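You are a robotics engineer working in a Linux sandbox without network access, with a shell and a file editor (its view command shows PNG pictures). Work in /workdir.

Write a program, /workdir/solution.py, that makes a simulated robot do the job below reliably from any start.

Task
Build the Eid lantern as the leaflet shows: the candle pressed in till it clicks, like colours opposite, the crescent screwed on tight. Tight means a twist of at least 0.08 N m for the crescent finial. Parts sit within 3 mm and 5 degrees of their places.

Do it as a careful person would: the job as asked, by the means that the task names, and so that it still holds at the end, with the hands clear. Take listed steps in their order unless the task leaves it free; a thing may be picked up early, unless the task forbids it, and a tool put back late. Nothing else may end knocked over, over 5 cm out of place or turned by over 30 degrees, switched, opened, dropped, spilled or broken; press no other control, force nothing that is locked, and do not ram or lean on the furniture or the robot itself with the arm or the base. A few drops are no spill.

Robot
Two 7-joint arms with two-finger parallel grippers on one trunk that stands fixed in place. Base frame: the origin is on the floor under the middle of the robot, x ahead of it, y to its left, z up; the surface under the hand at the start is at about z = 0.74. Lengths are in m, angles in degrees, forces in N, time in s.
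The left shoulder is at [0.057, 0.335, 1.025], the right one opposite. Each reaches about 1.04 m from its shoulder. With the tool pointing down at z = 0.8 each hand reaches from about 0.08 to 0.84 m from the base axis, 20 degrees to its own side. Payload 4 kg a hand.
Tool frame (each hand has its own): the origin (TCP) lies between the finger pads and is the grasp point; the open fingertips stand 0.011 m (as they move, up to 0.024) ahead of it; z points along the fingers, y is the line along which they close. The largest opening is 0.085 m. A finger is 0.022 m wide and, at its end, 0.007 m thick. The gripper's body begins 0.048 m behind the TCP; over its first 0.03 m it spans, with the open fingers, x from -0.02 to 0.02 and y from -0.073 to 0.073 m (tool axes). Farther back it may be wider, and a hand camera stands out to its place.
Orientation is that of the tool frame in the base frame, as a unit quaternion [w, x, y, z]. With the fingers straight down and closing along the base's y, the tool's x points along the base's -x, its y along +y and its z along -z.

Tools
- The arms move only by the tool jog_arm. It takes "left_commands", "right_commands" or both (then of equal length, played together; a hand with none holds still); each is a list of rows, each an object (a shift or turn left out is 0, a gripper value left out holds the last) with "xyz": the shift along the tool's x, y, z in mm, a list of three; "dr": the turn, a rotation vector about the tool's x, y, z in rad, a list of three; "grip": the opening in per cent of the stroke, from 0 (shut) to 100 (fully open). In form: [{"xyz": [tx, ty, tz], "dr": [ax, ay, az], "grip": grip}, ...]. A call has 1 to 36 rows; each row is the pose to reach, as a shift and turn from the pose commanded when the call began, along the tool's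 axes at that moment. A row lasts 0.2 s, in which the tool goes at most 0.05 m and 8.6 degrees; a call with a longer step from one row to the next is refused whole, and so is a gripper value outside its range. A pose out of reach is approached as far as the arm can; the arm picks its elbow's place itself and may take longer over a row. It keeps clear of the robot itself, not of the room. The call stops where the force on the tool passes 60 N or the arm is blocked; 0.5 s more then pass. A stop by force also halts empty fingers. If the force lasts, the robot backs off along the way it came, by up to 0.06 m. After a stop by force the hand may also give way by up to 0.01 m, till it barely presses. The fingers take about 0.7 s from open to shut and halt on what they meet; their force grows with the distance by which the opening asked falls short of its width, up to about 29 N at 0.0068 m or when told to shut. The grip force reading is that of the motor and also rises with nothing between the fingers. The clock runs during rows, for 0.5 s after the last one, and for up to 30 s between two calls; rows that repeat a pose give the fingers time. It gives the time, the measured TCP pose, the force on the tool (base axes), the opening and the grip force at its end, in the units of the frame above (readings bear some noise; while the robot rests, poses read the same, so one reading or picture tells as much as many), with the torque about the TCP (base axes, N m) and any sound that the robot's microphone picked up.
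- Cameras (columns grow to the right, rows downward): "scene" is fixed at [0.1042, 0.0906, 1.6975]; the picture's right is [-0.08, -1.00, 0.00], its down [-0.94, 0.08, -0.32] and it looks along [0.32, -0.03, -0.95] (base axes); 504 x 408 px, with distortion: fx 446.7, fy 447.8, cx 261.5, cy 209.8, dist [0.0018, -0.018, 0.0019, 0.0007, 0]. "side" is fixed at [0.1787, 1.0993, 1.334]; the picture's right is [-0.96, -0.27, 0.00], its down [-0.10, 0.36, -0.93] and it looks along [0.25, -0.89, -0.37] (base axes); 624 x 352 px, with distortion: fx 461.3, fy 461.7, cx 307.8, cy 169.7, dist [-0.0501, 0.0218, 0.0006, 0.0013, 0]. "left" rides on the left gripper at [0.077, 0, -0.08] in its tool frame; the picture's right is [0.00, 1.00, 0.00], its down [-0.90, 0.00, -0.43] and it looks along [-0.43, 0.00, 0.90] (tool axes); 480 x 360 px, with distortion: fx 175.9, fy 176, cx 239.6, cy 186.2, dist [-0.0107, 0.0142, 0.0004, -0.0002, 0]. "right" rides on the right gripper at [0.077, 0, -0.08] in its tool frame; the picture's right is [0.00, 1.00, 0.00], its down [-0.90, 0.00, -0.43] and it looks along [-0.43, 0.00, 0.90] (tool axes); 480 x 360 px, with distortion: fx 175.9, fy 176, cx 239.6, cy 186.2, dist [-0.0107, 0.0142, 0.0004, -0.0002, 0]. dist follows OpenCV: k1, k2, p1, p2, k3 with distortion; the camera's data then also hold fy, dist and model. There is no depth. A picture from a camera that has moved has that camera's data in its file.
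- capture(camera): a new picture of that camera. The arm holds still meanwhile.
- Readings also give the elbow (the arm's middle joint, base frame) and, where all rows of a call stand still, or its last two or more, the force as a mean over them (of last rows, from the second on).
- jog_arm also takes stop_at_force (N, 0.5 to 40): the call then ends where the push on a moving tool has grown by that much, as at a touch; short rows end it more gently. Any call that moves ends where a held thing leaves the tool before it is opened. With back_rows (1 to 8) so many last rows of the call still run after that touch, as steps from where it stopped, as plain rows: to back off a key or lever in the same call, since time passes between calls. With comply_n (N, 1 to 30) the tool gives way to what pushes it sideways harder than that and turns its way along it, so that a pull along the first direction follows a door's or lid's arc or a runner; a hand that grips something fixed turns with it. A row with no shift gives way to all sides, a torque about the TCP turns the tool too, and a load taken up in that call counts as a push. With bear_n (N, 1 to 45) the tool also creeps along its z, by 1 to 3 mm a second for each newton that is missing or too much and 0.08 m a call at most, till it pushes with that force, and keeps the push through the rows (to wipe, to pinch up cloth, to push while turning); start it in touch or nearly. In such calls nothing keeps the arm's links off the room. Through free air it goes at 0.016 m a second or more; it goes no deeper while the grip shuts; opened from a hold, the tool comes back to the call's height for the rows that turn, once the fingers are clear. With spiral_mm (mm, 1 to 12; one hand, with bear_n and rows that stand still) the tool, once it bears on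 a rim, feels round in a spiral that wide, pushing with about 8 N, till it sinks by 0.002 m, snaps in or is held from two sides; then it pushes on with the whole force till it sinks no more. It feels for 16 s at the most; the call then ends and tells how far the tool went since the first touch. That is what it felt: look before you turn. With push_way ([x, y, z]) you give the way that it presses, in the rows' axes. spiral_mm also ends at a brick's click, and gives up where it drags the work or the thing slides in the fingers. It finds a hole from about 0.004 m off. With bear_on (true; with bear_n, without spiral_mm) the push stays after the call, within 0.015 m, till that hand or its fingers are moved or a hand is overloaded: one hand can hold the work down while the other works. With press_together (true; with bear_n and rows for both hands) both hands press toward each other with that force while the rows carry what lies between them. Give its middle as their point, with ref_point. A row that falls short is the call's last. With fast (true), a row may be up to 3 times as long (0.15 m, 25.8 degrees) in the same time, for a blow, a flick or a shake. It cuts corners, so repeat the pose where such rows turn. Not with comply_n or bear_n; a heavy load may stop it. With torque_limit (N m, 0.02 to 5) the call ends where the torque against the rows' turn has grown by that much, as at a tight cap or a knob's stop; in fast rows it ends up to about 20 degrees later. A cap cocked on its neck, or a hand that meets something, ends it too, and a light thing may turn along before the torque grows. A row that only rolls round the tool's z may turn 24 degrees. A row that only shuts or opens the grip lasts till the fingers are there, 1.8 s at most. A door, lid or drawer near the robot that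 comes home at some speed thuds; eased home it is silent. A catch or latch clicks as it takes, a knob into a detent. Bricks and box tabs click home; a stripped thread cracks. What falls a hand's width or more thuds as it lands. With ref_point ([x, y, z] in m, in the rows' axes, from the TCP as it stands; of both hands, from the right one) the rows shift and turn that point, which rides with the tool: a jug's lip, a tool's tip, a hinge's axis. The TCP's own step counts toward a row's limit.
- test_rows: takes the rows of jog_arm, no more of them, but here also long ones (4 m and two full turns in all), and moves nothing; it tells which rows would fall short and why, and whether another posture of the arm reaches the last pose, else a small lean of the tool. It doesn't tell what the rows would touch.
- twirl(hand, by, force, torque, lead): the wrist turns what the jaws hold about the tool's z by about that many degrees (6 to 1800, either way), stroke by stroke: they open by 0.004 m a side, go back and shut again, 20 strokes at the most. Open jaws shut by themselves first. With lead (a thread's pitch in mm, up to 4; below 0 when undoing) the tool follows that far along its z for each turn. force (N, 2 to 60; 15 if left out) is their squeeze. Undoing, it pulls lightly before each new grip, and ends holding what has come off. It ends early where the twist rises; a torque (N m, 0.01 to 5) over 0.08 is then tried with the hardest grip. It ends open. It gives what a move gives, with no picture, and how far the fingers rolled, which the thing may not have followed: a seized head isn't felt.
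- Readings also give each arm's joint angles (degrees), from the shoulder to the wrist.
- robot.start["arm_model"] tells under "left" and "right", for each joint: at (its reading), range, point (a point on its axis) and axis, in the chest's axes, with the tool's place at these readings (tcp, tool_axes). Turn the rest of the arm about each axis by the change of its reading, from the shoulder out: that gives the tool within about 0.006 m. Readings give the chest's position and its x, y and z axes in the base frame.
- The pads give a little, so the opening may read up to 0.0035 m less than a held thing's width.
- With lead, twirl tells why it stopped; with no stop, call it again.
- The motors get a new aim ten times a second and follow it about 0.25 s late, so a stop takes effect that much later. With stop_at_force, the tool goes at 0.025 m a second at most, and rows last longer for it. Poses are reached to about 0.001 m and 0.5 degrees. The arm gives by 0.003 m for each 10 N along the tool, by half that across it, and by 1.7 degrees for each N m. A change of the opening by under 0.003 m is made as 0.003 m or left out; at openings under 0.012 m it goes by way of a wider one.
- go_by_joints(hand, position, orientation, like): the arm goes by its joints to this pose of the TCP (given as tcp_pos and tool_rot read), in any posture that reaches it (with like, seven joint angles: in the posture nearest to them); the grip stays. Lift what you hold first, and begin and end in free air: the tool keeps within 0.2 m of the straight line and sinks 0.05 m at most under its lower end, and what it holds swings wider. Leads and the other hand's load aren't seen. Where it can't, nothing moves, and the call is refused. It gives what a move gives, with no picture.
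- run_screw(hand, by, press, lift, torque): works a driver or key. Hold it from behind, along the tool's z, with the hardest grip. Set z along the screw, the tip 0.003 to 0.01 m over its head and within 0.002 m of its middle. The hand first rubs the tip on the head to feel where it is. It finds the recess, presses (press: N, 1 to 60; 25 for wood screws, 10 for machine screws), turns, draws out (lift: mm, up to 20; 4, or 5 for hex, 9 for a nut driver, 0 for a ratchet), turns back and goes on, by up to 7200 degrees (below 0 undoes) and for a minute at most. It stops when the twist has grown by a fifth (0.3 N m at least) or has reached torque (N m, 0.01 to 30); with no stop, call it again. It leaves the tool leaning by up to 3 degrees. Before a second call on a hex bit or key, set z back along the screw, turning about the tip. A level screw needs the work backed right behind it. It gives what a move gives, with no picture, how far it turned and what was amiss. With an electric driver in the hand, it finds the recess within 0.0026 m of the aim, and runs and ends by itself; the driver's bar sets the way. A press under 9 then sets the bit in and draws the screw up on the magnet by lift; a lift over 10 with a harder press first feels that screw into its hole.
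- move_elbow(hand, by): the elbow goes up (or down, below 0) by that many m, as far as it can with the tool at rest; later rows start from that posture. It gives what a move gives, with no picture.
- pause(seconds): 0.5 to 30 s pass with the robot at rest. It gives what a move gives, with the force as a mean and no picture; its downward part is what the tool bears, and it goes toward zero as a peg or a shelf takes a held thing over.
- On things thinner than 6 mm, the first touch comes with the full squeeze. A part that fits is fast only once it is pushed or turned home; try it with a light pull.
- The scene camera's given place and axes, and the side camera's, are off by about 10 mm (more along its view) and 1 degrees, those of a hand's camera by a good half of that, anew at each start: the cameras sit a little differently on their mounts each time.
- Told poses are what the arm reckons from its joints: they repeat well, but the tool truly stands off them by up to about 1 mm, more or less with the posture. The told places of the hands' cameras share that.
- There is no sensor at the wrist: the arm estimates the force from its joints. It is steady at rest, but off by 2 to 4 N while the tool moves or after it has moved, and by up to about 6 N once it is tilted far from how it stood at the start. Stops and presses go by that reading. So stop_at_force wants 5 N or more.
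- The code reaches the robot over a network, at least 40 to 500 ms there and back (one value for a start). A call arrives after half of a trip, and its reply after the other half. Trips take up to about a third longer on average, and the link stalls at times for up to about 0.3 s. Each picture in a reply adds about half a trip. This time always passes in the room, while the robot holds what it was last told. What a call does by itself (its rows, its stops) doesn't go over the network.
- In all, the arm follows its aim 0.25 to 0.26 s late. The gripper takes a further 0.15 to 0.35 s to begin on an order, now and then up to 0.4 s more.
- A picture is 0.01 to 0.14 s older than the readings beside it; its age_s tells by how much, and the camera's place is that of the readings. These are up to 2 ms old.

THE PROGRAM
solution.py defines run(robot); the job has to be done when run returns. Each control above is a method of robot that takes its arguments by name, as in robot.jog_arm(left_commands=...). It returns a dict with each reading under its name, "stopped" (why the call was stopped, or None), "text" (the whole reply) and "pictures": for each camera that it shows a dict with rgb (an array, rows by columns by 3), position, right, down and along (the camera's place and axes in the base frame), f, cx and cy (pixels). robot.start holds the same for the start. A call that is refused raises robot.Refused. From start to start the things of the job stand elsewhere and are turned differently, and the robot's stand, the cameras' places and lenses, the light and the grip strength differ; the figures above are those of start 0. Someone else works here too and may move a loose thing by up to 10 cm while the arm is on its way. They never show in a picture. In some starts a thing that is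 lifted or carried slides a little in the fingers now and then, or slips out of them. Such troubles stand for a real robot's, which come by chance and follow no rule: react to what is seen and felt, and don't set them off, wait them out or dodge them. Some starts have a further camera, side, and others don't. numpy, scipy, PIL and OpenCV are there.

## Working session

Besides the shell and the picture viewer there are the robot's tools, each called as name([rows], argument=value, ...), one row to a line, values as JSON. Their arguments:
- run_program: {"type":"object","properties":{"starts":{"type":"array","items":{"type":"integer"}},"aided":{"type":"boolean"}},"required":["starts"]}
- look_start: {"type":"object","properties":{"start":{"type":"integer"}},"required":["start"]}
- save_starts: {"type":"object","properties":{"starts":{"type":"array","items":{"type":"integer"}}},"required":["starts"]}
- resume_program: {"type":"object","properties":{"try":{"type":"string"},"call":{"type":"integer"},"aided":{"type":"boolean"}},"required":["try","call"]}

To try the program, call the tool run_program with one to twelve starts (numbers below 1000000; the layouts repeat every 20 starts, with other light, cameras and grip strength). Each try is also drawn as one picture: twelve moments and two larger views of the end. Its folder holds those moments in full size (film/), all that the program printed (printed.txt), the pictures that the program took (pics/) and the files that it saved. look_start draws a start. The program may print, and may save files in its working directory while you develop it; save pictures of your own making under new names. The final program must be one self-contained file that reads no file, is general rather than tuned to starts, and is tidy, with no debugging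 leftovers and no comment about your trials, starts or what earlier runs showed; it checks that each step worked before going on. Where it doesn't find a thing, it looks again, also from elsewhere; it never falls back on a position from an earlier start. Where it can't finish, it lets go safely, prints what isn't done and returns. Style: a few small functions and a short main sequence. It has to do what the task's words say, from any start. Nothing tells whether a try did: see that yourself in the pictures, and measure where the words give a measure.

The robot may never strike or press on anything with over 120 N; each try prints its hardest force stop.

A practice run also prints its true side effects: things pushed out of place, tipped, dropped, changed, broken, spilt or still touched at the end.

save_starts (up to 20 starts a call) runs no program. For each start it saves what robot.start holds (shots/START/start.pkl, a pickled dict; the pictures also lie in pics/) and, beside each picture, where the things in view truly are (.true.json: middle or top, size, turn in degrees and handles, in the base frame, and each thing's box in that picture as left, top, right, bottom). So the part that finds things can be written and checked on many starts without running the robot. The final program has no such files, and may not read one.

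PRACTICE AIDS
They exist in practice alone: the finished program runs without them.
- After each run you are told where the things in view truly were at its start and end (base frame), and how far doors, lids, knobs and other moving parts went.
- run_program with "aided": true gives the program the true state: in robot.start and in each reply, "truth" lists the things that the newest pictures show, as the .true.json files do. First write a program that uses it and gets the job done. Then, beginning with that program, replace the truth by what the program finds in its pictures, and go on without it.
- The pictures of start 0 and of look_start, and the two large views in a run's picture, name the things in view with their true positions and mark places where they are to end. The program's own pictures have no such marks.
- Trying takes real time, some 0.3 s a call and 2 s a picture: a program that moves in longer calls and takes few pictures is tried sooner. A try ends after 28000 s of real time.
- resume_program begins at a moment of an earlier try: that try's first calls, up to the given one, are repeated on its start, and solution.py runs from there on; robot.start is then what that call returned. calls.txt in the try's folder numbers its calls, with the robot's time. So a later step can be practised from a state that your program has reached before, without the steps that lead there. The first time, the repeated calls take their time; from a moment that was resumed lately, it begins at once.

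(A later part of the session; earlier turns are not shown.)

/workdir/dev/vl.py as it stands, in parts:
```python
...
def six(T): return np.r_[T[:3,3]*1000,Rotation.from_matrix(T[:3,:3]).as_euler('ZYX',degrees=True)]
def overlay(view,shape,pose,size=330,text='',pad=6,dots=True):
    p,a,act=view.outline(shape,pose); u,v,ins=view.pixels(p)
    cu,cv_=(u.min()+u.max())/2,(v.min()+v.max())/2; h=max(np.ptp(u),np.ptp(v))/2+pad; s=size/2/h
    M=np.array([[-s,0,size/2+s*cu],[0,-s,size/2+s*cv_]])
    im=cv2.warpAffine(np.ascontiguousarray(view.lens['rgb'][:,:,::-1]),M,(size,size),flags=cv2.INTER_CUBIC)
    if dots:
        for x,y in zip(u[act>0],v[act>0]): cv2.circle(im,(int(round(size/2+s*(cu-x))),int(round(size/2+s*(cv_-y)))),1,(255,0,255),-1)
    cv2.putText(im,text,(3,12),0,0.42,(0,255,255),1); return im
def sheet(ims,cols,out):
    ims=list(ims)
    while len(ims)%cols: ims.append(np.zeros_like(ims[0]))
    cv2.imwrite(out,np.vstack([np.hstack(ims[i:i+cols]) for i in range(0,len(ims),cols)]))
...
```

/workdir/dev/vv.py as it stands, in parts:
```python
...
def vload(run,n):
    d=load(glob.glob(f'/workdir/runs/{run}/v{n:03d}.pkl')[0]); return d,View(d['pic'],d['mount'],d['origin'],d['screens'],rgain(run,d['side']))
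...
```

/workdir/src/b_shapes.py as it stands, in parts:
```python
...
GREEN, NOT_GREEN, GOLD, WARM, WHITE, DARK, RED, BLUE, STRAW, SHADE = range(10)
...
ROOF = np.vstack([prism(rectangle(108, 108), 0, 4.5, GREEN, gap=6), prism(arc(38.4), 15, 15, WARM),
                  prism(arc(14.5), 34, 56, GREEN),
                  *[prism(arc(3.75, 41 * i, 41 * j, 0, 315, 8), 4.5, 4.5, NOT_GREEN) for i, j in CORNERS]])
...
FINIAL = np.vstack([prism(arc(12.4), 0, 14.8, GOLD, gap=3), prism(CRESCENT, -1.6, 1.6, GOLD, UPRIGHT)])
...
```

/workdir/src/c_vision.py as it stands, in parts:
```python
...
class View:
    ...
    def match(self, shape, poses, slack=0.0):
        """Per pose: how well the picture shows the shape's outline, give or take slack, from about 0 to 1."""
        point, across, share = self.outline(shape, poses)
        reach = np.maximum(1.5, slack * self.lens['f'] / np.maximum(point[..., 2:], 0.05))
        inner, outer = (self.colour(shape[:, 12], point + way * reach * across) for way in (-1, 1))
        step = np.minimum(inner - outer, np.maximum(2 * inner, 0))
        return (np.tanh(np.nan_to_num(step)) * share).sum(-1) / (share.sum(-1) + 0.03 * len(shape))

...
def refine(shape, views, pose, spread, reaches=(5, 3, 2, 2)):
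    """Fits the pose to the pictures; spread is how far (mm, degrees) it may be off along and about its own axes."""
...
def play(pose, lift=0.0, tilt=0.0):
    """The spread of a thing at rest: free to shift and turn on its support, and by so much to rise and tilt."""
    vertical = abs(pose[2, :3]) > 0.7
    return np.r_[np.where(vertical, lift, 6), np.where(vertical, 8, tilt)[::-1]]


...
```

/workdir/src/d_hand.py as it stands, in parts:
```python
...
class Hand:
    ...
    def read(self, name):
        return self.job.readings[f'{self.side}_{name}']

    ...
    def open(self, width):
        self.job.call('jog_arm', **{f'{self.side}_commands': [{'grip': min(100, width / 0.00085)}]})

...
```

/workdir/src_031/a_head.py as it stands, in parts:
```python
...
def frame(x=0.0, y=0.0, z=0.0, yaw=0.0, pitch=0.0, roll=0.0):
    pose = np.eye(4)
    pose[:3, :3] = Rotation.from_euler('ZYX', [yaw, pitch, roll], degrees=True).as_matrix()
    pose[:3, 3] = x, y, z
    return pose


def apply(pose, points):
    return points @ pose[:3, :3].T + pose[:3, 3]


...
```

run_program(starts=[39,50,51,52,53,55,56,57,58,74], aided=true)

```text
start 39: the program ran to its end; ended at 725 s after 293 calls; force stops 0; side effects: none; picture: runs/039_start39/film.png
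truly, at the start (base frame, m): corner post middle [0.572, 0.277, 0.812], turned -90.0 degrees; corner post middle [0.572, 0.212, 0.812], turned -90.0 degrees; corner post middle [0.642, 0.277, 0.812], turned -90.0 degrees; corner post middle [0.642, 0.212, 0.812], turned -90.0 degrees; red window pane middle [0.572, -0.163, 0.797], turned -90.0 degrees; blue window pane middle [0.572, -0.263, 0.797], turned -90.0 degrees; red window pane middle [0.642, -0.263, 0.797], turned -90.0 degrees; blue window pane middle [0.642, -0.163, 0.797], turned -90.0 degrees; lantern roof middle [0.458, 0.234, 0.778], turned 69.0 degrees; battery candle middle [0.532, -0.102, 0.764], turned -104.0 degrees; crescent finial middle [0.451, -0.074, 0.759], turned -62.0 degrees; lantern base middle [0.567, 0.007, 0.759], turned -90.0 degrees; lantern jig middle [0.527, 0.007, 0.751], turned -90.0 degrees
truly, at the end (base frame, m): corner post middle [0.608, 0.048, 0.816], turned -91.0 degrees; corner post middle [0.607, -0.034, 0.816], turned -90.0 degrees; corner post middle [0.526, 0.049, 0.816], turned -90.0 degrees; corner post middle [0.525, -0.033, 0.816], turned -90.0 degrees; red window pane middle [0.608, 0.007, 0.817], turned -90.0 degrees; blue window pane middle [0.566, -0.034, 0.817], turned 179.0 degrees; red window pane middle [0.526, 0.008, 0.817], turned -90.0 degrees; blue window pane middle [0.568, 0.048, 0.817], turned 179.0 degrees; lantern roof middle [0.567, 0.007, 0.902], turned 90.0 degrees; battery candle middle [0.567, 0.007, 0.785], turned -132.0 degrees; crescent finial middle [0.567, 0.007, 0.945], turned -58.0 degrees
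The lantern is built.

start 50: the program ran to its end; ended at 808 s after 314 calls; force stops 0; side effects: none; picture: runs/039_start50/film.png
truly, at the start (base frame, m): corner post middle [0.422, 0.377, 0.812], turned -90.0 degrees; corner post middle [0.422, 0.312, 0.812], turned -90.0 degrees; corner post middle [0.492, 0.377, 0.812], turned -90.0 degrees; corner post middle [0.492, 0.312, 0.812], turned -90.0 degrees; red window pane middle [0.422, -0.063, 0.797], turned -90.0 degrees; blue window pane middle [0.422, -0.163, 0.797], turned -90.0 degrees; red window pane middle [0.492, -0.163, 0.797], turned -90.0 degrees; blue window pane middle [0.492, -0.063, 0.797], turned -90.0 degrees; lantern roof middle [0.285, 0.171, 0.778], turned -89.0 degrees; battery candle middle [0.269, -0.01, 0.764], turned -59.0 degrees; crescent finial middle [0.279, -0.095, 0.759], turned 47.0 degrees; lantern base middle [0.417, 0.107, 0.759], turned -90.0 degrees; lantern jig middle [0.377, 0.107, 0.751], turned -90.0 degrees; leaflet middle [0.691, 0.002, 0.873], turned -83.0 degrees
truly, at the end (base frame, m): corner post middle [0.458, 0.148, 0.816], turned -90.0 degrees; corner post middle [0.457, 0.066, 0.816], turned -91.0 degrees; corner post middle [0.376, 0.149, 0.816], turned -91.0 degrees; corner post middle [0.375, 0.067, 0.816], turned -90.0 degrees; red window pane middle [0.458, 0.106, 0.817], turned -90.0 degrees; blue window pane middle [0.417, 0.066, 0.817], turned 180.0 degrees; red window pane middle [0.375, 0.107, 0.817], turned -90.0 degrees; blue window pane middle [0.418, 0.148, 0.817], turned 179.0 degrees; lantern roof middle [0.417, 0.107, 0.903], turned -91.0 degrees; battery candle middle [0.417, 0.107, 0.785], turned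 -52.0 degrees; crescent finial middle [0.417, 0.107, 0.945], turned 58.0 degrees
The lantern is built.

start 51: the program ran to its end; ended at 994 s after 363 calls; force stops 0; side effects: none; picture: runs/039_start51/film.png
truly, at the start (base frame, m): corner post middle [0.472, 0.277, 0.812], turned -90.0 degrees; corner post middle [0.472, 0.212, 0.812], turned -90.0 degrees; corner post middle [0.542, 0.277, 0.812], turned -90.0 degrees; corner post middle [0.542, 0.212, 0.812], turned -90.0 degrees; red window pane middle [0.472, -0.163, 0.797], turned -90.0 degrees; blue window pane middle [0.472, -0.263, 0.797], turned -90.0 degrees; red window pane middle [0.542, -0.263, 0.797], turned -90.0 degrees; blue window pane middle [0.542, -0.163, 0.797], turned -90.0 degrees; lantern roof middle [0.321, 0.053, 0.778], turned -65.0 degrees; battery candle middle [0.261, -0.199, 0.762], turned -3.0 degrees; crescent finial middle [0.389, -0.128, 0.759], turned -43.0 degrees; lantern base middle [0.467, 0.007, 0.759], turned -90.0 degrees; lantern jig middle [0.427, 0.007, 0.751], turned -90.0 degrees; leaflet middle [0.754, 0.106, 0.873], turned -101.0 degrees
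truly, at the end (base frame, m): corner post middle [0.509, 0.048, 0.816], turned 179.0 degrees; corner post middle [0.508, -0.034, 0.816], turned -90.0 degrees; corner post middle [0.426, 0.049, 0.816], turned -90.0 degrees; corner post middle [0.426, -0.034, 0.816], turned -90.0 degrees; red window pane middle [0.508, 0.007, 0.817], turned -90.0 degrees; blue window pane middle [0.467, -0.034, 0.817], turned 180.0 degrees; red window pane middle [0.426, 0.008, 0.817], turned -90.0 degrees; blue window pane middle [0.468, 0.048, 0.817], turned 179.0 degrees; lantern roof middle [0.467, 0.007, 0.903], turned -91.0 degrees; battery candle middle [0.467, 0.007, 0.785], turned -62.0 degrees; crescent finial middle [0.467, 0.007, 0.945], turned -61.0 degrees
The lantern is built.

start 52: the program ran to its end; ended at 688 s after 295 calls; force stops 0; side effects: none; picture: runs/039_start52/film.png
truly, at the start (base frame, m): corner post middle [0.422, 0.277, 0.812], turned -90.0 degrees; corner post middle [0.422, 0.212, 0.812], turned -90.0 degrees; corner post middle [0.492, 0.277, 0.812], turned -90.0 degrees; corner post middle [0.492, 0.212, 0.812], turned -90.0 degrees; red window pane middle [0.422, -0.163, 0.797], turned -90.0 degrees; blue window pane middle [0.422, -0.263, 0.797], turned -90.0 degrees; red window pane middle [0.492, -0.263, 0.797], turned -90.0 degrees; blue window pane middle [0.492, -0.163, 0.797], turned -90.0 degrees; lantern roof middle [0.265, 0.242, 0.778], turned -103.0 degrees; battery candle middle [0.383, -0.134, 0.764], turned 78.0 degrees; crescent finial middle [0.299, -0.028, 0.759], turned -35.0 degrees; leaflet middle [0.717, 0.141, 0.873], turned -83.0 degrees; lantern base middle [0.417, 0.007, 0.759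], turned -90.0 degrees; lantern jig middle [0.377, 0.007, 0.751], turned -90.0 degrees
truly, at the end (base frame, m): corner post middle [0.458, 0.048, 0.816], turned 180.0 degrees; corner post middle [0.457, -0.034, 0.816], turned -90.0 degrees; corner post middle [0.376, 0.048, 0.816], turned -90.0 degrees; corner post middle [0.375, -0.034, 0.816], turned -90.0 degrees; red window pane middle [0.457, 0.006, 0.817], turned -91.0 degrees; blue window pane middle [0.416, -0.034, 0.817], turned 180.0 degrees; red window pane middle [0.375, 0.007, 0.817], turned -90.0 degrees; blue window pane middle [0.417, 0.048, 0.817], turned 180.0 degrees; lantern roof middle [0.417, 0.007, 0.902], turned -90.0 degrees; battery candle middle [0.416, 0.007, 0.785], turned -26.0 degrees; crescent finial middle [0.417, 0.007, 0.945], turned 58.0 degrees
The lantern is built.

start 53: the program ran to its end; ended at 822 s after 312 calls; force stops 0; side effects: none; picture: runs/039_start53/film.png
truly, at the start (base frame, m): corner post middle [0.472, 0.227, 0.812], turned -90.0 degrees; corner post middle [0.472, 0.162, 0.812], turned -90.0 degrees; corner post middle [0.542, 0.227, 0.812], turned -90.0 degrees; corner post middle [0.542, 0.162, 0.812], turned -90.0 degrees; red window pane middle [0.472, -0.213, 0.797], turned -90.0 degrees; blue window pane middle [0.472, -0.313, 0.797], turned -90.0 degrees; red window pane middle [0.542, -0.313, 0.797], turned -90.0 degrees; blue window pane middle [0.542, -0.213, 0.797], turned -90.0 degrees; lantern roof middle [0.319, 0.236, 0.778], turned -123.0 degrees; battery candle middle [0.391, -0.336, 0.764], turned 153.0 degrees; crescent finial middle [0.36, 0.009, 0.759], turned -64.0 degrees; lantern base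 middle [0.467, -0.043, 0.759], turned -90.0 degrees; lantern jig middle [0.427, -0.043, 0.751], turned -90.0 degrees; leaflet middle [0.749, -0.087, 0.873], turned -90.0 degrees
truly, at the end (base frame, m): corner post middle [0.508, -0.002, 0.816], turned -91.0 degrees; corner post middle [0.507, -0.084, 0.816], turned -90.0 degrees; corner post middle [0.426, -0.001, 0.816], turned -90.0 degrees; corner post middle [0.425, -0.083, 0.816], turned -90.0 degrees; red window pane middle [0.508, -0.043, 0.817], turned -90.0 degrees; blue window pane middle [0.466, -0.084, 0.817], turned 179.0 degrees; red window pane middle [0.425, -0.042, 0.817], turned -91.0 degrees; blue window pane middle [0.467, -0.002, 0.817], turned 180.0 degrees; lantern roof middle [0.467, -0.043, 0.902], turned -90.0 degrees; battery candle middle [0.467, -0.043, 0.785], turned 47.0 degrees; crescent finial middle [0.467, -0.043, 0.945], turned -60.0 degrees
The lantern is built.

start 55: the program ran to its end; ended at 781 s after 338 calls; force stops 0; side effects: none; picture: runs/039_start55/film.png
truly, at the start (base frame, m): corner post middle [0.472, 0.277, 0.812], turned -90.0 degrees; corner post middle [0.472, 0.212, 0.812], turned -90.0 degrees; corner post middle [0.542, 0.277, 0.812], turned -90.0 degrees; corner post middle [0.542, 0.212, 0.812], turned -90.0 degrees; red window pane middle [0.472, -0.163, 0.797], turned -90.0 degrees; blue window pane middle [0.472, -0.263, 0.797], turned -90.0 degrees; red window pane middle [0.542, -0.263, 0.797], turned -90.0 degrees; blue window pane middle [0.542, -0.163, 0.797], turned -90.0 degrees; lantern roof middle [0.348, 0.233, 0.778], turned -144.0 degrees; battery candle middle [0.276, -0.081, 0.764], turned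 -159.0 degrees; crescent finial middle [0.312, -0.023, 0.759], turned 3.0 degrees; lantern base middle [0.467, 0.007, 0.759], turned -90.0 degrees; lantern jig middle [0.427, 0.007, 0.751], turned -90.0 degrees; leaflet middle [0.749, 0.068, 0.873], turned -97.0 degrees
truly, at the end (base frame, m): corner post middle [0.508, 0.048, 0.816], turned 179.0 degrees; corner post middle [0.507, -0.034, 0.816], turned -90.0 degrees; corner post middle [0.426, 0.049, 0.816], turned -91.0 degrees; corner post middle [0.425, -0.033, 0.816], turned -90.0 degrees; red window pane middle [0.508, 0.007, 0.817], turned -90.0 degrees; blue window pane middle [0.466, -0.034, 0.817], turned 179.0 degrees; red window pane middle [0.426, 0.008, 0.817], turned -91.0 degrees; blue window pane middle [0.467, 0.048, 0.817], turned 179.0 degrees; lantern roof middle [0.467, 0.007, 0.903], turned 179.0 degrees; battery candle middle [0.467, 0.007, 0.785], turned -157.0 degrees; crescent finial middle [0.467, 0.007, 0.945], turned -66.0 degrees
The lantern is built.

start 56: the program ran to its end; ended at 684 s after 297 calls; force stops 0; side effects: none; picture: runs/039_start56/film.png
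truly, at the start (base frame, m): corner post middle [0.422, 0.277, 0.812], turned -90.0 degrees; corner post middle [0.422, 0.212, 0.812], turned -90.0 degrees; corner post middle [0.492, 0.277, 0.812], turned -90.0 degrees; corner post middle [0.492, 0.212, 0.812], turned -90.0 degrees; red window pane middle [0.422, -0.163, 0.797], turned -90.0 degrees; blue window pane middle [0.422, -0.263, 0.797], turned -90.0 degrees; red window pane middle [0.492, -0.263, 0.797], turned -90.0 degrees; blue window pane middle [0.492, -0.163, 0.797], turned -90.0 degrees; lantern roof middle [0.318, 0.249, 0.778], turned -5.0 degrees; battery candle middle [0.241, -0.153, 0.764], turned -132.0 degrees; crescent finial middle [0.313, 0.069, 0.759], turned -138.0 degrees; lantern base middle [0.417, 0.007, 0.759], turned -90.0 degrees; lantern jig middle [0.377, 0.007, 0.751], turned -90.0 degrees; leaflet middle [0.715, 0.018, 0.873], turned -85.0 degrees
truly, at the end (base frame, m): corner post middle [0.458, 0.048, 0.816], turned -90.0 degrees; corner post middle [0.457, -0.034, 0.816], turned -90.0 degrees; corner post middle [0.376, 0.049, 0.816], turned -90.0 degrees; corner post middle [0.375, -0.033, 0.816], turned -90.0 degrees; red window pane middle [0.458, 0.007, 0.817], turned -90.0 degrees; blue window pane middle [0.416, -0.034, 0.817], turned 180.0 degrees; red window pane middle [0.376, 0.007, 0.817], turned -90.0 degrees; blue window pane middle [0.417, 0.048, 0.817], turned 180.0 degrees; lantern roof middle [0.417, 0.007, 0.902], turned 0.0 degrees; battery candle middle [0.417, 0.007, 0.785], turned -132.0 degrees; crescent finial middle [0.417, 0.007, 0.945], turned -122.0 degrees
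The lantern is built.

start 57: the program ran to its end; ended at 2493 s after 826 calls; force stops 0; side effects: lantern finial is still touched; picture: runs/039_start57/film.png
truly, at the start (base frame, m): corner post middle [0.422, 0.327, 0.812], turned -90.0 degrees; corner post middle [0.422, 0.262, 0.812], turned -90.0 degrees; corner post middle [0.492, 0.327, 0.812], turned -90.0 degrees; corner post middle [0.492, 0.262, 0.812], turned -90.0 degrees; red window pane middle [0.422, -0.113, 0.797], turned -90.0 degrees; blue window pane middle [0.422, -0.213, 0.797], turned -90.0 degrees; red window pane middle [0.492, -0.213, 0.797], turned -90.0 degrees; blue window pane middle [0.492, -0.113, 0.797], turned -90.0 degrees; lantern roof middle [0.324, 0.286, 0.778], turned 122.0 degrees; battery candle middle [0.304, 0.051, 0.764], turned -149.0 degrees; crescent finial middle [0.213, -0.134, 0.753], turned 15.0 degrees; leaflet middle [0.708, -0.033, 0.873], turned -81.0 degrees; lantern base middle [0.417, 0.057, 0.759], turned -90.0 degrees; lantern jig middle [0.377, 0.057, 0.751], turned -90.0 degrees
truly, at the end (base frame, m): corner post middle [0.458, 0.098, 0.816], turned 0.0 degrees; corner post middle [0.458, 0.016, 0.816], turned -90.0 degrees; corner post middle [0.376, 0.098, 0.816], turned -90.0 degrees; corner post middle [0.376, 0.016, 0.816], turned -89.0 degrees; red window pane middle [0.458, 0.057, 0.817], turned -90.0 degrees; blue window pane middle [0.417, 0.016, 0.817], turned -180.0 degrees; red window pane middle [0.377, 0.057, 0.817], turned -90.0 degrees; blue window pane middle [0.418, 0.098, 0.817], turned -180.0 degrees; lantern roof middle [0.417, 0.056, 0.902], turned 90.0 degrees; battery candle middle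 [0.417, 0.057, 0.785], turned -152.0 degrees; crescent finial middle [0.167, -0.213, 0.741], turned -16.0 degrees
Giving up, as the finial could not be fitted. Not fitted: finial

start 58: the program ran to its end; ended at 995 s after 476 calls; force stops 0; side effects: none; picture: runs/039_start58/film.png
truly, at the start (base frame, m): corner post middle [0.422, 0.227, 0.812], turned -90.0 degrees; corner post middle [0.422, 0.162, 0.812], turned -90.0 degrees; corner post middle [0.492, 0.227, 0.812], turned -90.0 degrees; corner post middle [0.492, 0.162, 0.812], turned -90.0 degrees; red window pane middle [0.422, -0.213, 0.797], turned -90.0 degrees; blue window pane middle [0.422, -0.313, 0.797], turned -90.0 degrees; red window pane middle [0.492, -0.313, 0.797], turned -90.0 degrees; blue window pane middle [0.492, -0.213, 0.797], turned -90.0 degrees; lantern roof middle [0.283, 0.192, 0.778], turned 139.0 degrees; battery candle middle [0.236, 0.033, 0.764], turned -64.0 degrees; crescent finial middle [0.388, -0.178, 0.759], turned -8.0 degrees; lantern base middle [0.417, -0.043, 0.759], turned -90.0 degrees; lantern jig middle [0.377, -0.043, 0.751], turned -90.0 degrees; leaflet middle [0.702, 0.016, 0.873], turned -98.0 degrees
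truly, at the end (base frame, m): corner post middle [0.457, -0.002, 0.816], turned -180.0 degrees; corner post middle [0.456, -0.084, 0.816], turned -91.0 degrees; corner post middle [0.375, -0.001, 0.816], turned -90.0 degrees; corner post middle [0.374, -0.084, 0.816], turned -90.0 degrees; red window pane middle [0.456, -0.043, 0.817], turned -90.0 degrees; blue window pane middle [0.415, -0.084, 0.817], turned 180.0 degrees; red window pane middle [0.374, -0.043, 0.817], turned -91.0 degrees; blue window pane middle [0.416, -0.002, 0.817], turned 179.0 degrees; lantern roof middle [0.282, 0.192, 0.778], turned 139.0 degrees; battery candle middle [0.416, -0.043, 0.785], turned -117.0 degrees; crescent finial middle [0.387, -0.178, 0.759], turned -8.0 degrees
Giving up, as the roof could not be fitted. Not fitted: roof, finial

start 74: the program ran to its end; ended at 851 s after 314 calls; force stops 0; side effects: none; picture: runs/039_start74/film.png
truly, at the start (base frame, m): corner post middle [0.522, 0.277, 0.812], turned -90.0 degrees; corner post middle [0.522, 0.212, 0.812], turned -90.0 degrees; corner post middle [0.592, 0.277, 0.812], turned -90.0 degrees; corner post middle [0.592, 0.212, 0.812], turned -90.0 degrees; red window pane middle [0.522, -0.163, 0.797], turned -90.0 degrees; blue window pane middle [0.522, -0.263, 0.797], turned -90.0 degrees; red window pane middle [0.592, -0.263, 0.797], turned -90.0 degrees; blue window pane middle [0.592, -0.163, 0.797], turned -90.0 degrees; lantern roof middle [0.373, 0.051, 0.778], turned 75.0 degrees; battery candle middle [0.427, -0.086, 0.764], turned 73.0 degrees; crescent finial middle [0.468, -0.273, 0.759], turned 158.0 degrees; lantern base middle [0.517, 0.007, 0.759], turned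 -90.0 degrees; lantern jig middle [0.477, 0.007, 0.751], turned -90.0 degrees; leaflet middle [0.791, 0.059, 0.873], turned -98.0 degrees
truly, at the end (base frame, m): corner post middle [0.558, 0.048, 0.816], turned -90.0 degrees; corner post middle [0.557, -0.034, 0.816], turned -91.0 degrees; corner post middle [0.476, 0.049, 0.816], turned -91.0 degrees; corner post middle [0.475, -0.033, 0.816], turned -90.0 degrees; red window pane middle [0.558, 0.006, 0.817], turned -91.0 degrees; blue window pane middle [0.516, -0.034, 0.817], turned 179.0 degrees; red window pane middle [0.476, 0.008, 0.817], turned -91.0 degrees; blue window pane middle [0.518, 0.048, 0.817], turned 179.0 degrees; lantern roof middle [0.517, 0.007, 0.902], turned 88.0 degrees; battery candle middle [0.517, 0.007, 0.785], turned 73.0 degrees; crescent finial middle [0.517, 0.007, 0.945], turned -122.0 degrees
The lantern is built.
```

```bash
cd /workdir; grep -n "TRY" runs/039_start58/log.txt | head -40; echo; awk '/TRY call.*roof/{c++} c>=1 && c<=3' runs/039_start58/log.txt | cut -c1-220; tail -5 runs/039_start58/log.txt | cut -c1-200
```

```text
26:  94 #19 TRY call 44 candle 
37: 128 #23 TRY call 61 post 
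47: 158 #27 TRY call 78 post 
57: 183 #31 TRY call 95 post 
62: 196 #34 TRY call 105 post 
75: 229 #38 TRY call 122 post 
85: 260 #42 TRY call 139 red pane 
103: 296 #48 TRY call 162 red pane 
106: 300 #50 TRY call 167 red pane 
116: 330 #53 TRY call 184 red pane 
119: 334 #55 TRY call 189 blue pane 
129: 364 #58 TRY call 206 blue pane 
133: 376 #60 TRY call 212 blue pane 
143: 413 #63 TRY call 230 blue pane 
147: 418 #65 TRY call 235 roof 
153: 448 #68 TRY call 247 roof 
160: 476 #71 TRY call 259 roof 
167: 504 #74 TRY call 271 roof 
174: 532 #77 TRY call 283 roof 
181: 560 #80 TRY call 295 roof 
188: 591 #83 TRY call 307 roof 
195: 619 #86 TRY call 319 roof 
202: 646 #89 TRY call 331 roof 
209: 675 #92 TRY call 343 roof 
216: 705 #95 TRY call 355 roof 
223: 735 #98 TRY call 367 roof 
230: 764 #101 TRY call 379 roof 
237: 792 #104 TRY call 391 roof 
244: 822 #107 TRY call 403 roof 
251: 850 #110 TRY call 415 roof 
258: 878 #113 TRY call 427 roof 
265: 906 #116 TRY call 439 roof 
272: 934 #119 TRY call 451 roof 
279: 962 #122 TRY call 463 roof 

 418 #65 TRY call 235 roof 
 434 #67 tilted 0.658 [-131.9 237.2 746.0 49.2 -1.0 0.0] 
 434 #67 inspect roof 0.67 [-132.0 237.1 746.0 49.1 0.0 0.0]  TRUE [-135.0 235.0 778.0] y139.0 t0
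 438 #67 plan roof right 15 0.03 [-132.0 237.1 809.6 -145.9 0.0 0.0] [-1.6 0.1 933.6 -104.8 0.0 0.0] 
 448 #68 at grip 0.528 [-3.7 0.7 0.0 0.2 0.0 0.0] 
 448 #68 MISS the roof has moved 
 448 #68 TRY call 247 roof 
 458 #70 tilted 0.667 [-132.1 237.0 745.8 49.0 -0.6 0.0] 
 458 #70 tumble [66.9 66.9 60.7 60.8 53.7] [-131.7 236.8 750.8 -130.8 0.2 178.8] 
 458 #70 inspect roof 0.669 [-132.1 237.0 746.0 49.0 0.0 0.0]  TRUE [-135.0 235.0 778.0] y139.0 t0
 467 #70 plan roof right 15 0.03 [-132.1 237.0 809.6 -131.0 0.0 0.0] [-1.6 0.1 933.6 -89.8 0.0 0.0] 
 476 #71 at grip 0.53 [-3.6 0.6 0.0 0.2 0.0 0.0] 
 476 #71 MISS the roof has moved 
 476 #71 TRY call 259 roof 
 486 #73 tilted 0.676 [-132.0 237.1 746.1 49.2 -0.8 0.2] 
 486 #73 tumble [68.8 68.8 61.6 61.6 56.1] [-131.7 236.8 750.9 49.3 -0.2 -178.8] 
 486 #73 inspect roof 0.688 [-132.1 237.0 746.0 49.1 0.0 0.0]  TRUE [-135.0 235.0 778.0] y139.0 t0
 495 #73 plan roof right 15 0.03 [-132.1 237.0 809.6 -130.9 0.0 0.0] [-1.6 0.1 933.6 -89.8 0.0 0.0] 
 504 #74 at grip 0.527 [-3.5 0.6 0.0 0.1 0.0 0.0] 
 504 #74 MISS the roof has moved 
 972 #124 tumble [68.4 68.4 61.0 61.1 54.8] [-131.7 236.7 750.9 49.3 -0.4 -178.7] 
 972 #124 inspect roof 0.684 [-132.2 236.9 746.0 49.0 0.0 0.0]  TRUE [-135.0 235.0 778.0] y139.0 t0
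 981 #124 plan roof right 15 0.03 [-132.2 236.9 809.6 -131.0 0.0 0.0] [-1.6 0.1 933.6 -89.8 0.0 0.0] 
 990 #125 at grip 0.529 [-3.4 0.6 0.0 0.2 0.0 0.0] 
 990 #125 MISS the roof has moved 
```

```bash
cd /workdir && grep -n "MISS" runs/039_start5[0-7]/log.txt runs/039_start74/log.txt runs/039_start39/log.txt | cut -c1-200; awk '/TRY call.*finial/{c++} c>=1 && c<=4' runs/039_start57/log.txt | cut -c1-220 | head -70
```

```text
runs/039_start51/log.txt:30: 158 #22 MISS the candle has moved 
runs/039_start51/log.txt:193: 633 #69 MISS the roof does not go in 
runs/039_start53/log.txt:154: 541 #70 MISS the finial has moved 
runs/039_start55/log.txt:175: 468 #61 MISS the roof does not go in 
runs/039_start57/log.txt:61: 215 #34 MISS the left arm stopped short (stopped in row 10 (left hand): the held thing left the tool; the commanded pose is now the measured one) 
runs/039_start57/log.txt:168: 555 #77 MISS the finial has moved 
runs/039_start57/log.txt:182: 610 #83 MISS there is no way to move the finial 
runs/039_start57/log.txt:187: 643 #85 MISS there is no way to move the finial 
runs/039_start57/log.txt:192: 668 #87 MISS there is no way to move the finial 
runs/039_start57/log.txt:229: 913 #111 MISS there is no way to move the finial 
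runs/039_start57/log.txt:234: 952 #113 MISS there is no way to move the finial 
runs/039_start57/log.txt:239: 978 #115 MISS there is no way to move the finial 
runs/039_start57/log.txt:247:1027 #119 MISS there is no way to move the finial 
runs/039_start57/log.txt:252:1054 #121 MISS there is no way to move the finial 
runs/039_start57/log.txt:257:1078 #123 MISS there is no way to move the finial 
runs/039_start57/log.txt:265:1119 #127 MISS there is no way to move the finial 
runs/039_start57/log.txt:299:1369 #149 MISS there is no way to move the finial 
runs/039_start57/log.txt:327:1538 #167 MISS there is no way to move the finial 
runs/039_start57/log.txt:332:1564 #169 MISS there is no way to move the finial 
runs/039_start57/log.txt:337:1588 #171 MISS there is no way to move the finial 
runs/039_start57/log.txt:342:1613 #173 MISS there is no way to move the finial 
runs/039_start57/log.txt:373:1799 #193 MISS there is no way to move the finial 
runs/039_start57/log.txt:391:1929 #204 MISS there is no way to move the finial 
runs/039_start57/log.txt:452:2489 #245 MISS the right arm stopped short (None) 
 526 #74 TRY call 279 finial 
 535 #76 tilted 0.554 [-208.8 -172.2 750.0 14.2 -27.5 86.3] 
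 535 #76 tumble [41.9 42.1 19.8 26.5 49.4 55.2 32.5] [-199.7 -209.7 756.8 -0.0 -59.6 -64.7] 
 535 #76 inspect finial 0.552 [-209.4 -173.9 760.8 8.9 -21.8 106.0]  TRUE [-205.0 -191.0 753.0] y15.0 t90
 545 #76 plan finial left 0.528 0.037 [-202.5 -196.3 775.1 -164.4 -2.4 -14.8] [-153.5 -2.6 778.8 150.0 5.0 0.0] 
 555 #77 at grip 0.43 [5.7 0.0 0.3 0.0 -8.8 0.0] 
 555 #77 MISS the finial has moved 
 555 #77 TRY call 291 finial 
 566 #79 tilted 0.612 [-209.2 -174.3 760.5 8.8 -23.5 104.6] 
 566 #79 tumble [41.1 41.1 29.3 28.2 55.2 55.0 30.2] [-200.0 -210.7 757.7 -171.2 49.2 78.7] 
 566 #79 inspect finial 0.552 [-209.2 -174.3 760.5 8.8 -23.5 104.6]  TRUE [-205.0 -191.0 753.0] y15.0 t90
 566 #79 shove right [-0.2 -1.0 0.0] 0.1 [-188.7 -150.9 773.6 170.0 -20.0 0.0] 
 590 #79 shoved [0.5 -0.9 0.3 0.1 0.1 -0.2] [1.7 0.6 -1.1] 
 590 #79 TRY call 303 finial 
 600 #81 tilted 0.448 [-241.9 -272.2 739.3 -22.9 -1.8 17.8] 
 600 #81 tumble [33.1 28.9 44.8 45.9 38.8 49.1 53.9] [-243.7 -271.1 755.0 -52.1 -30.1 159.0] 
 600 #81 inspect finial 0.539 [-243.7 -271.1 755.0 -52.1 -30.1 159.0]  TRUE [-250.0 -272.0 743.0] y-20.0 t129
 610 #83 tilted 0.378 [-245.5 -275.3 760.0 -51.0 -26.8 157.6] 
 610 #83 tumble [34.5 29.3 41.4 40.4 31.8 36.8 41.7] [-246.3 -283.0 761.6 46.0 -25.0 -160.6] 
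 610 #83 inspect finial 0.417 [-246.3 -283.0 761.6 46.0 -25.0 -160.6]  TRUE [-251.0 -274.0 742.0] y-15.0 t119
 610 #83 MISS there is no way to move the finial 
 610 #83 TRY call 313 finial 
 643 #85 tilted 0.512 [-244.9 -288.2 753.3 147.1 -12.8 151.7] 
 643 #85 tumble [29.9 30.3 45.0 27.5 45.2 44.1 48.7] [-249.4 -283.4 754.6 104.1 10.0 151.8] 
 643 #85 inspect finial 0.487 [-249.4 -283.4 754.6 104.1 10.0 151.8]  TRUE [-250.0 -274.0 741.0] y-16.0 t121
 643 #85 MISS there is no way to move the finial 
```

```bash
cd /workdir && python3 dev/vv.py 039_start57 75f 76f 77f 80f 81f 84f && cp v/m.png v/m1.png && python3 dev/vv.py 039_start57 75n 76n 77 78n 79n && python3 -c "
import cv2,numpy as np
a=cv2.imread('v/m1.png');b=cv2.imread('v/m.png');w=max(a.shape[1],b.shape[1])
cv2.imwrite('v/m.png',np.vstack([cv2.copyMakeBorder(i,0,0,0,w-i.shape[1],0) for i in (a,b)]))"; grep -n "survey" runs/039_start57/log.txt | head -12 | cut -c1-150; grep -n "tuned" runs/039_start5[78]/log.txt; cat runs/039_start57/pics/000_scene.json | head -c 600
```

```text
19:  76 #17 survey 0 roof 0.688 [-92.7 230.3 746.0 32.2 0.0 0.0] 
20:  76 #17 survey 0 candle 0.866 [-113.2 -6.5 746.0 -0.3 0.0 0.0] 
21:  76 #17 survey 0 finial 0.537 [-208.1 -187.0 740.0 100.7 0.0 0.0] 
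22:  92 #18 survey 1 finial 0.601 [-206.5 -173.9 753.0 11.1 0.0 90.0] 
23:  98 #19 survey 2 finial 0.423 [-89.6 204.1 759.0 109.6 0.0 90.0] 
63: 220 #35 survey 0 post 0.343 [45.6 77.4 754.2 -7.3 -0.2 80.0] 
64: 225 #36 survey 1 post 0.544 [42.2 77.3 754.7 -5.6 0.1 80.0] 
65: 234 #37 survey 2 post 0.126 [23.0 58.3 754.9 172.5 -0.3 80.0] 
194: 686 #88 survey 0 finial 0.253 [-243.8 -272.5 753.0 140.4 0.0 90.0] 
195: 690 #89 survey 1 finial 0.316 [-244.4 -254.6 740.0 153.2 0.0 0.0] 
196: 693 #90 survey 2 finial 0.138 [-70.0 -316.4 759.0 -93.1 0.0 90.0] 
197: 693 #90 survey tumble 0.138 [-70.0 -316.4 759.0 -93.1 0.0 90.0] 
runs/039_start57/log.txt:9:  42 #8 tuned 0.161 [-0.6 -5.7 6.7 -0.2 -0.2 -0.1] [417.2 57.5 0.1 0.2 0.0 0.0] 
runs/039_start57/log.txt:17:  69 #15 tuned 0.156 [-4.1 -2.1 5.7 -0.6 0.0 0.2] [417.7 57.4 -0.6 0.1 0.0 0.0] 
runs/039_start58/log.txt:9:  38 #8 tuned 0.139 [-0.1 -1.0 -10.1 -0.3 0.2 -0.2] [417.9 -43.9 1.8 0.5 0.0 0.0] 
runs/039_start58/log.txt:17:  66 #15 tuned 0.145 [-3.5 3.8 15.6 0.8 -0.1 -0.1] [416.1 -42.5 -0.5 -0.0 0.0 0.0] 
{"position": [0.1449, 0.0615, 1.7397], "right": [-0.2152, -0.9766, 0.0], "down": [-0.957, 0.2109, -0.1991], "along": [0.1944, -0.0429, -0.98], "f": 473.9, "cx": 261.5, "cy": 209.8, "fy": 475.2, "dist": [0.0018, -0.018, 0.0019, 0.0007, 0], "model": "radial", "age_s": 0.117}
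```

View /workdir/v/m.png

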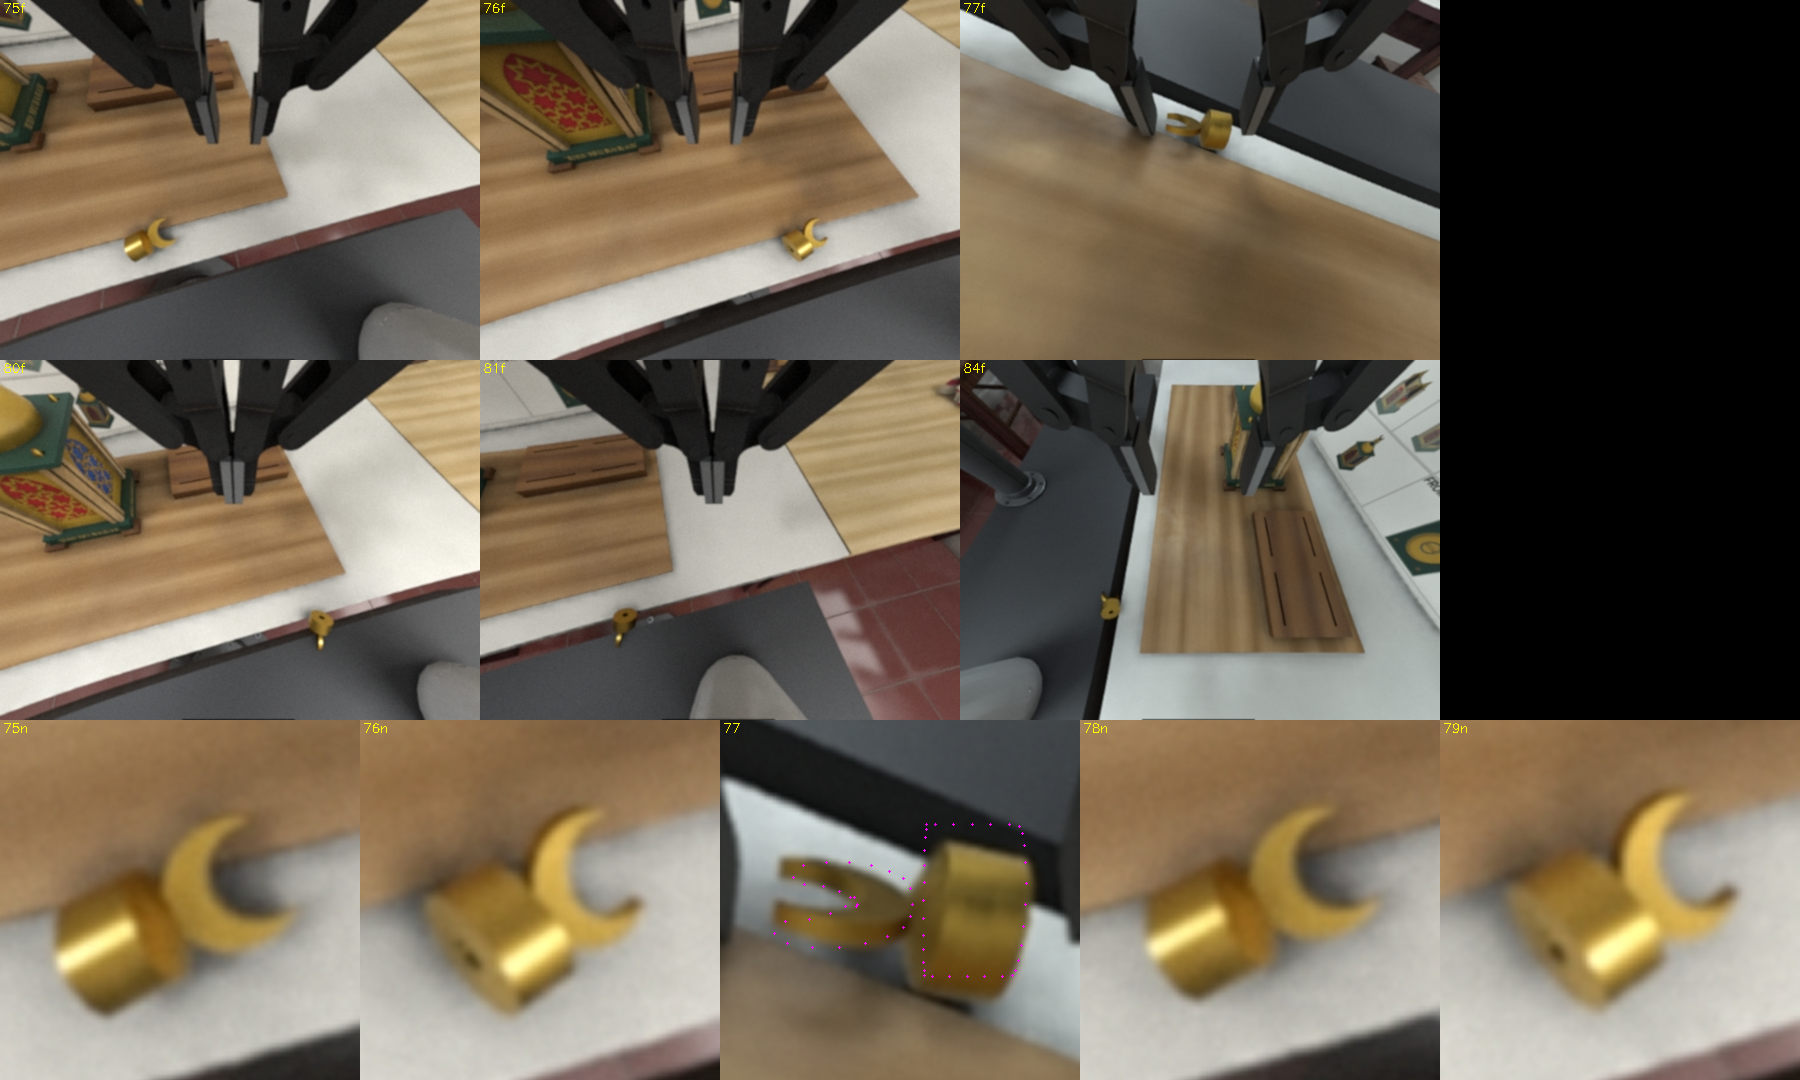

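```bash
cd /workdir && cat > dev/e_f17.py <<'E'
import sys; sys.argv=['x']
exec(open('/workdir/dev/vv.py').read().split("if __name__")[0])
R='039_start57'; V={n:vload(R,n)[1] for n in (75,76,77,78,79)}
A=frame(-.2088,-.1722,.750,14.2,-27.5,86.3); B=frame(-.2094,-.1739,.7608,8.9,-21.8,106); C=frame(-.2088,-.1726,.753,15,-25,90)
ims=[]
for P in (A,B,C):
    for vs in ((75,76),(75,76,77)):
        Q,s=refine(FINIAL,[V[n] for n in vs],P,(3,3,3,5,5,5)); Q,s=refine(FINIAL,[V[n] for n in vs],Q,(3,3,3,5,5,5),(2,2,2))
        print(vs,six(Q).round(1),round(s,3),[round(float(V[n].match(FINIAL,Q)),2) for n in V],'low',apply(Q,FINIAL[:,:3])[:,2].min().round(4))
    ims+=[overlay(V[n],FINIAL,Q,300,str(n),10) for n in (75,76,77)]
for n in (75,76,77):
    v=V[n]; import copy as cp; w=cp.copy(v); w.lens=dict(v.lens); w.lens['rgb']=cv2.applyColorMap(np.uint8(np.clip((v.maps[GOLD*360:GOLD*360+360]+1)/6*255,0,255)),cv2.COLORMAP_TURBO)[:,:,::-1]
    ims.append(overlay(w,FINIAL,Q,300,str(n),10))
sheet(ims,6,'v/m.png')
print('roof')
R='039_start58'; V={n:vload(R,n) for n in (66,67,68)}
for n,(d,v) in V.items():
    P=frame(-.1335,.236,.746,49.1); Q,s=refine(ROOF,[v],P,play(P)); print(n,d['side'],six(d['pose']).round(0),six(Q).round(1),s)
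E
python3 dev/e_f17.py
```

```text
(75, 76) [-208.6 -173.4  750.1   15.4  -17.8   78. ] 0.585 [0.56, 0.61, 0.28, 0.55, 0.62] low 0.7381
(75, 76, 77) [-208.2 -172.6  753.7   10.7  -28.    92.4] 0.615 [0.56, 0.63, 0.65, 0.61, 0.59] low 0.7408
(75, 76) [-209.4 -174.   760.6    9.1  -21.8  105.4] 0.611 [0.61, 0.61, 0.39, 0.64, 0.6] low 0.7451
(75, 76, 77) [-208.7 -172.8  756.3    8.8  -27.6   98.8] 0.623 [0.6, 0.63, 0.63, 0.66, 0.59] low 0.7422
(75, 76) [-208.8 -172.1  749.9   14.2  -27.9   86.3] 0.553 [0.56, 0.55, 0.44, 0.58, 0.54] low 0.7376
(75, 76, 77) [-208.2 -172.6  753.7   10.7  -28.    92.4] 0.614 [0.56, 0.63, 0.65, 0.61, 0.59] low 0.7408
roof
66 left [-96. 335. 878.  15.  -0.   0.] [-131.1  237.3  746.    49.1    0.     0. ] 0.7093079
67 left [-53. 170. 877.  15.   0.   0.] [-133.   236.5  746.    49.2    0.     0. ] 0.71268696
68 right [-132.  237.  810. -146.    0.    0.] [-135.   234.7  746.    49.3    0.     0. ] 0.5296406
```

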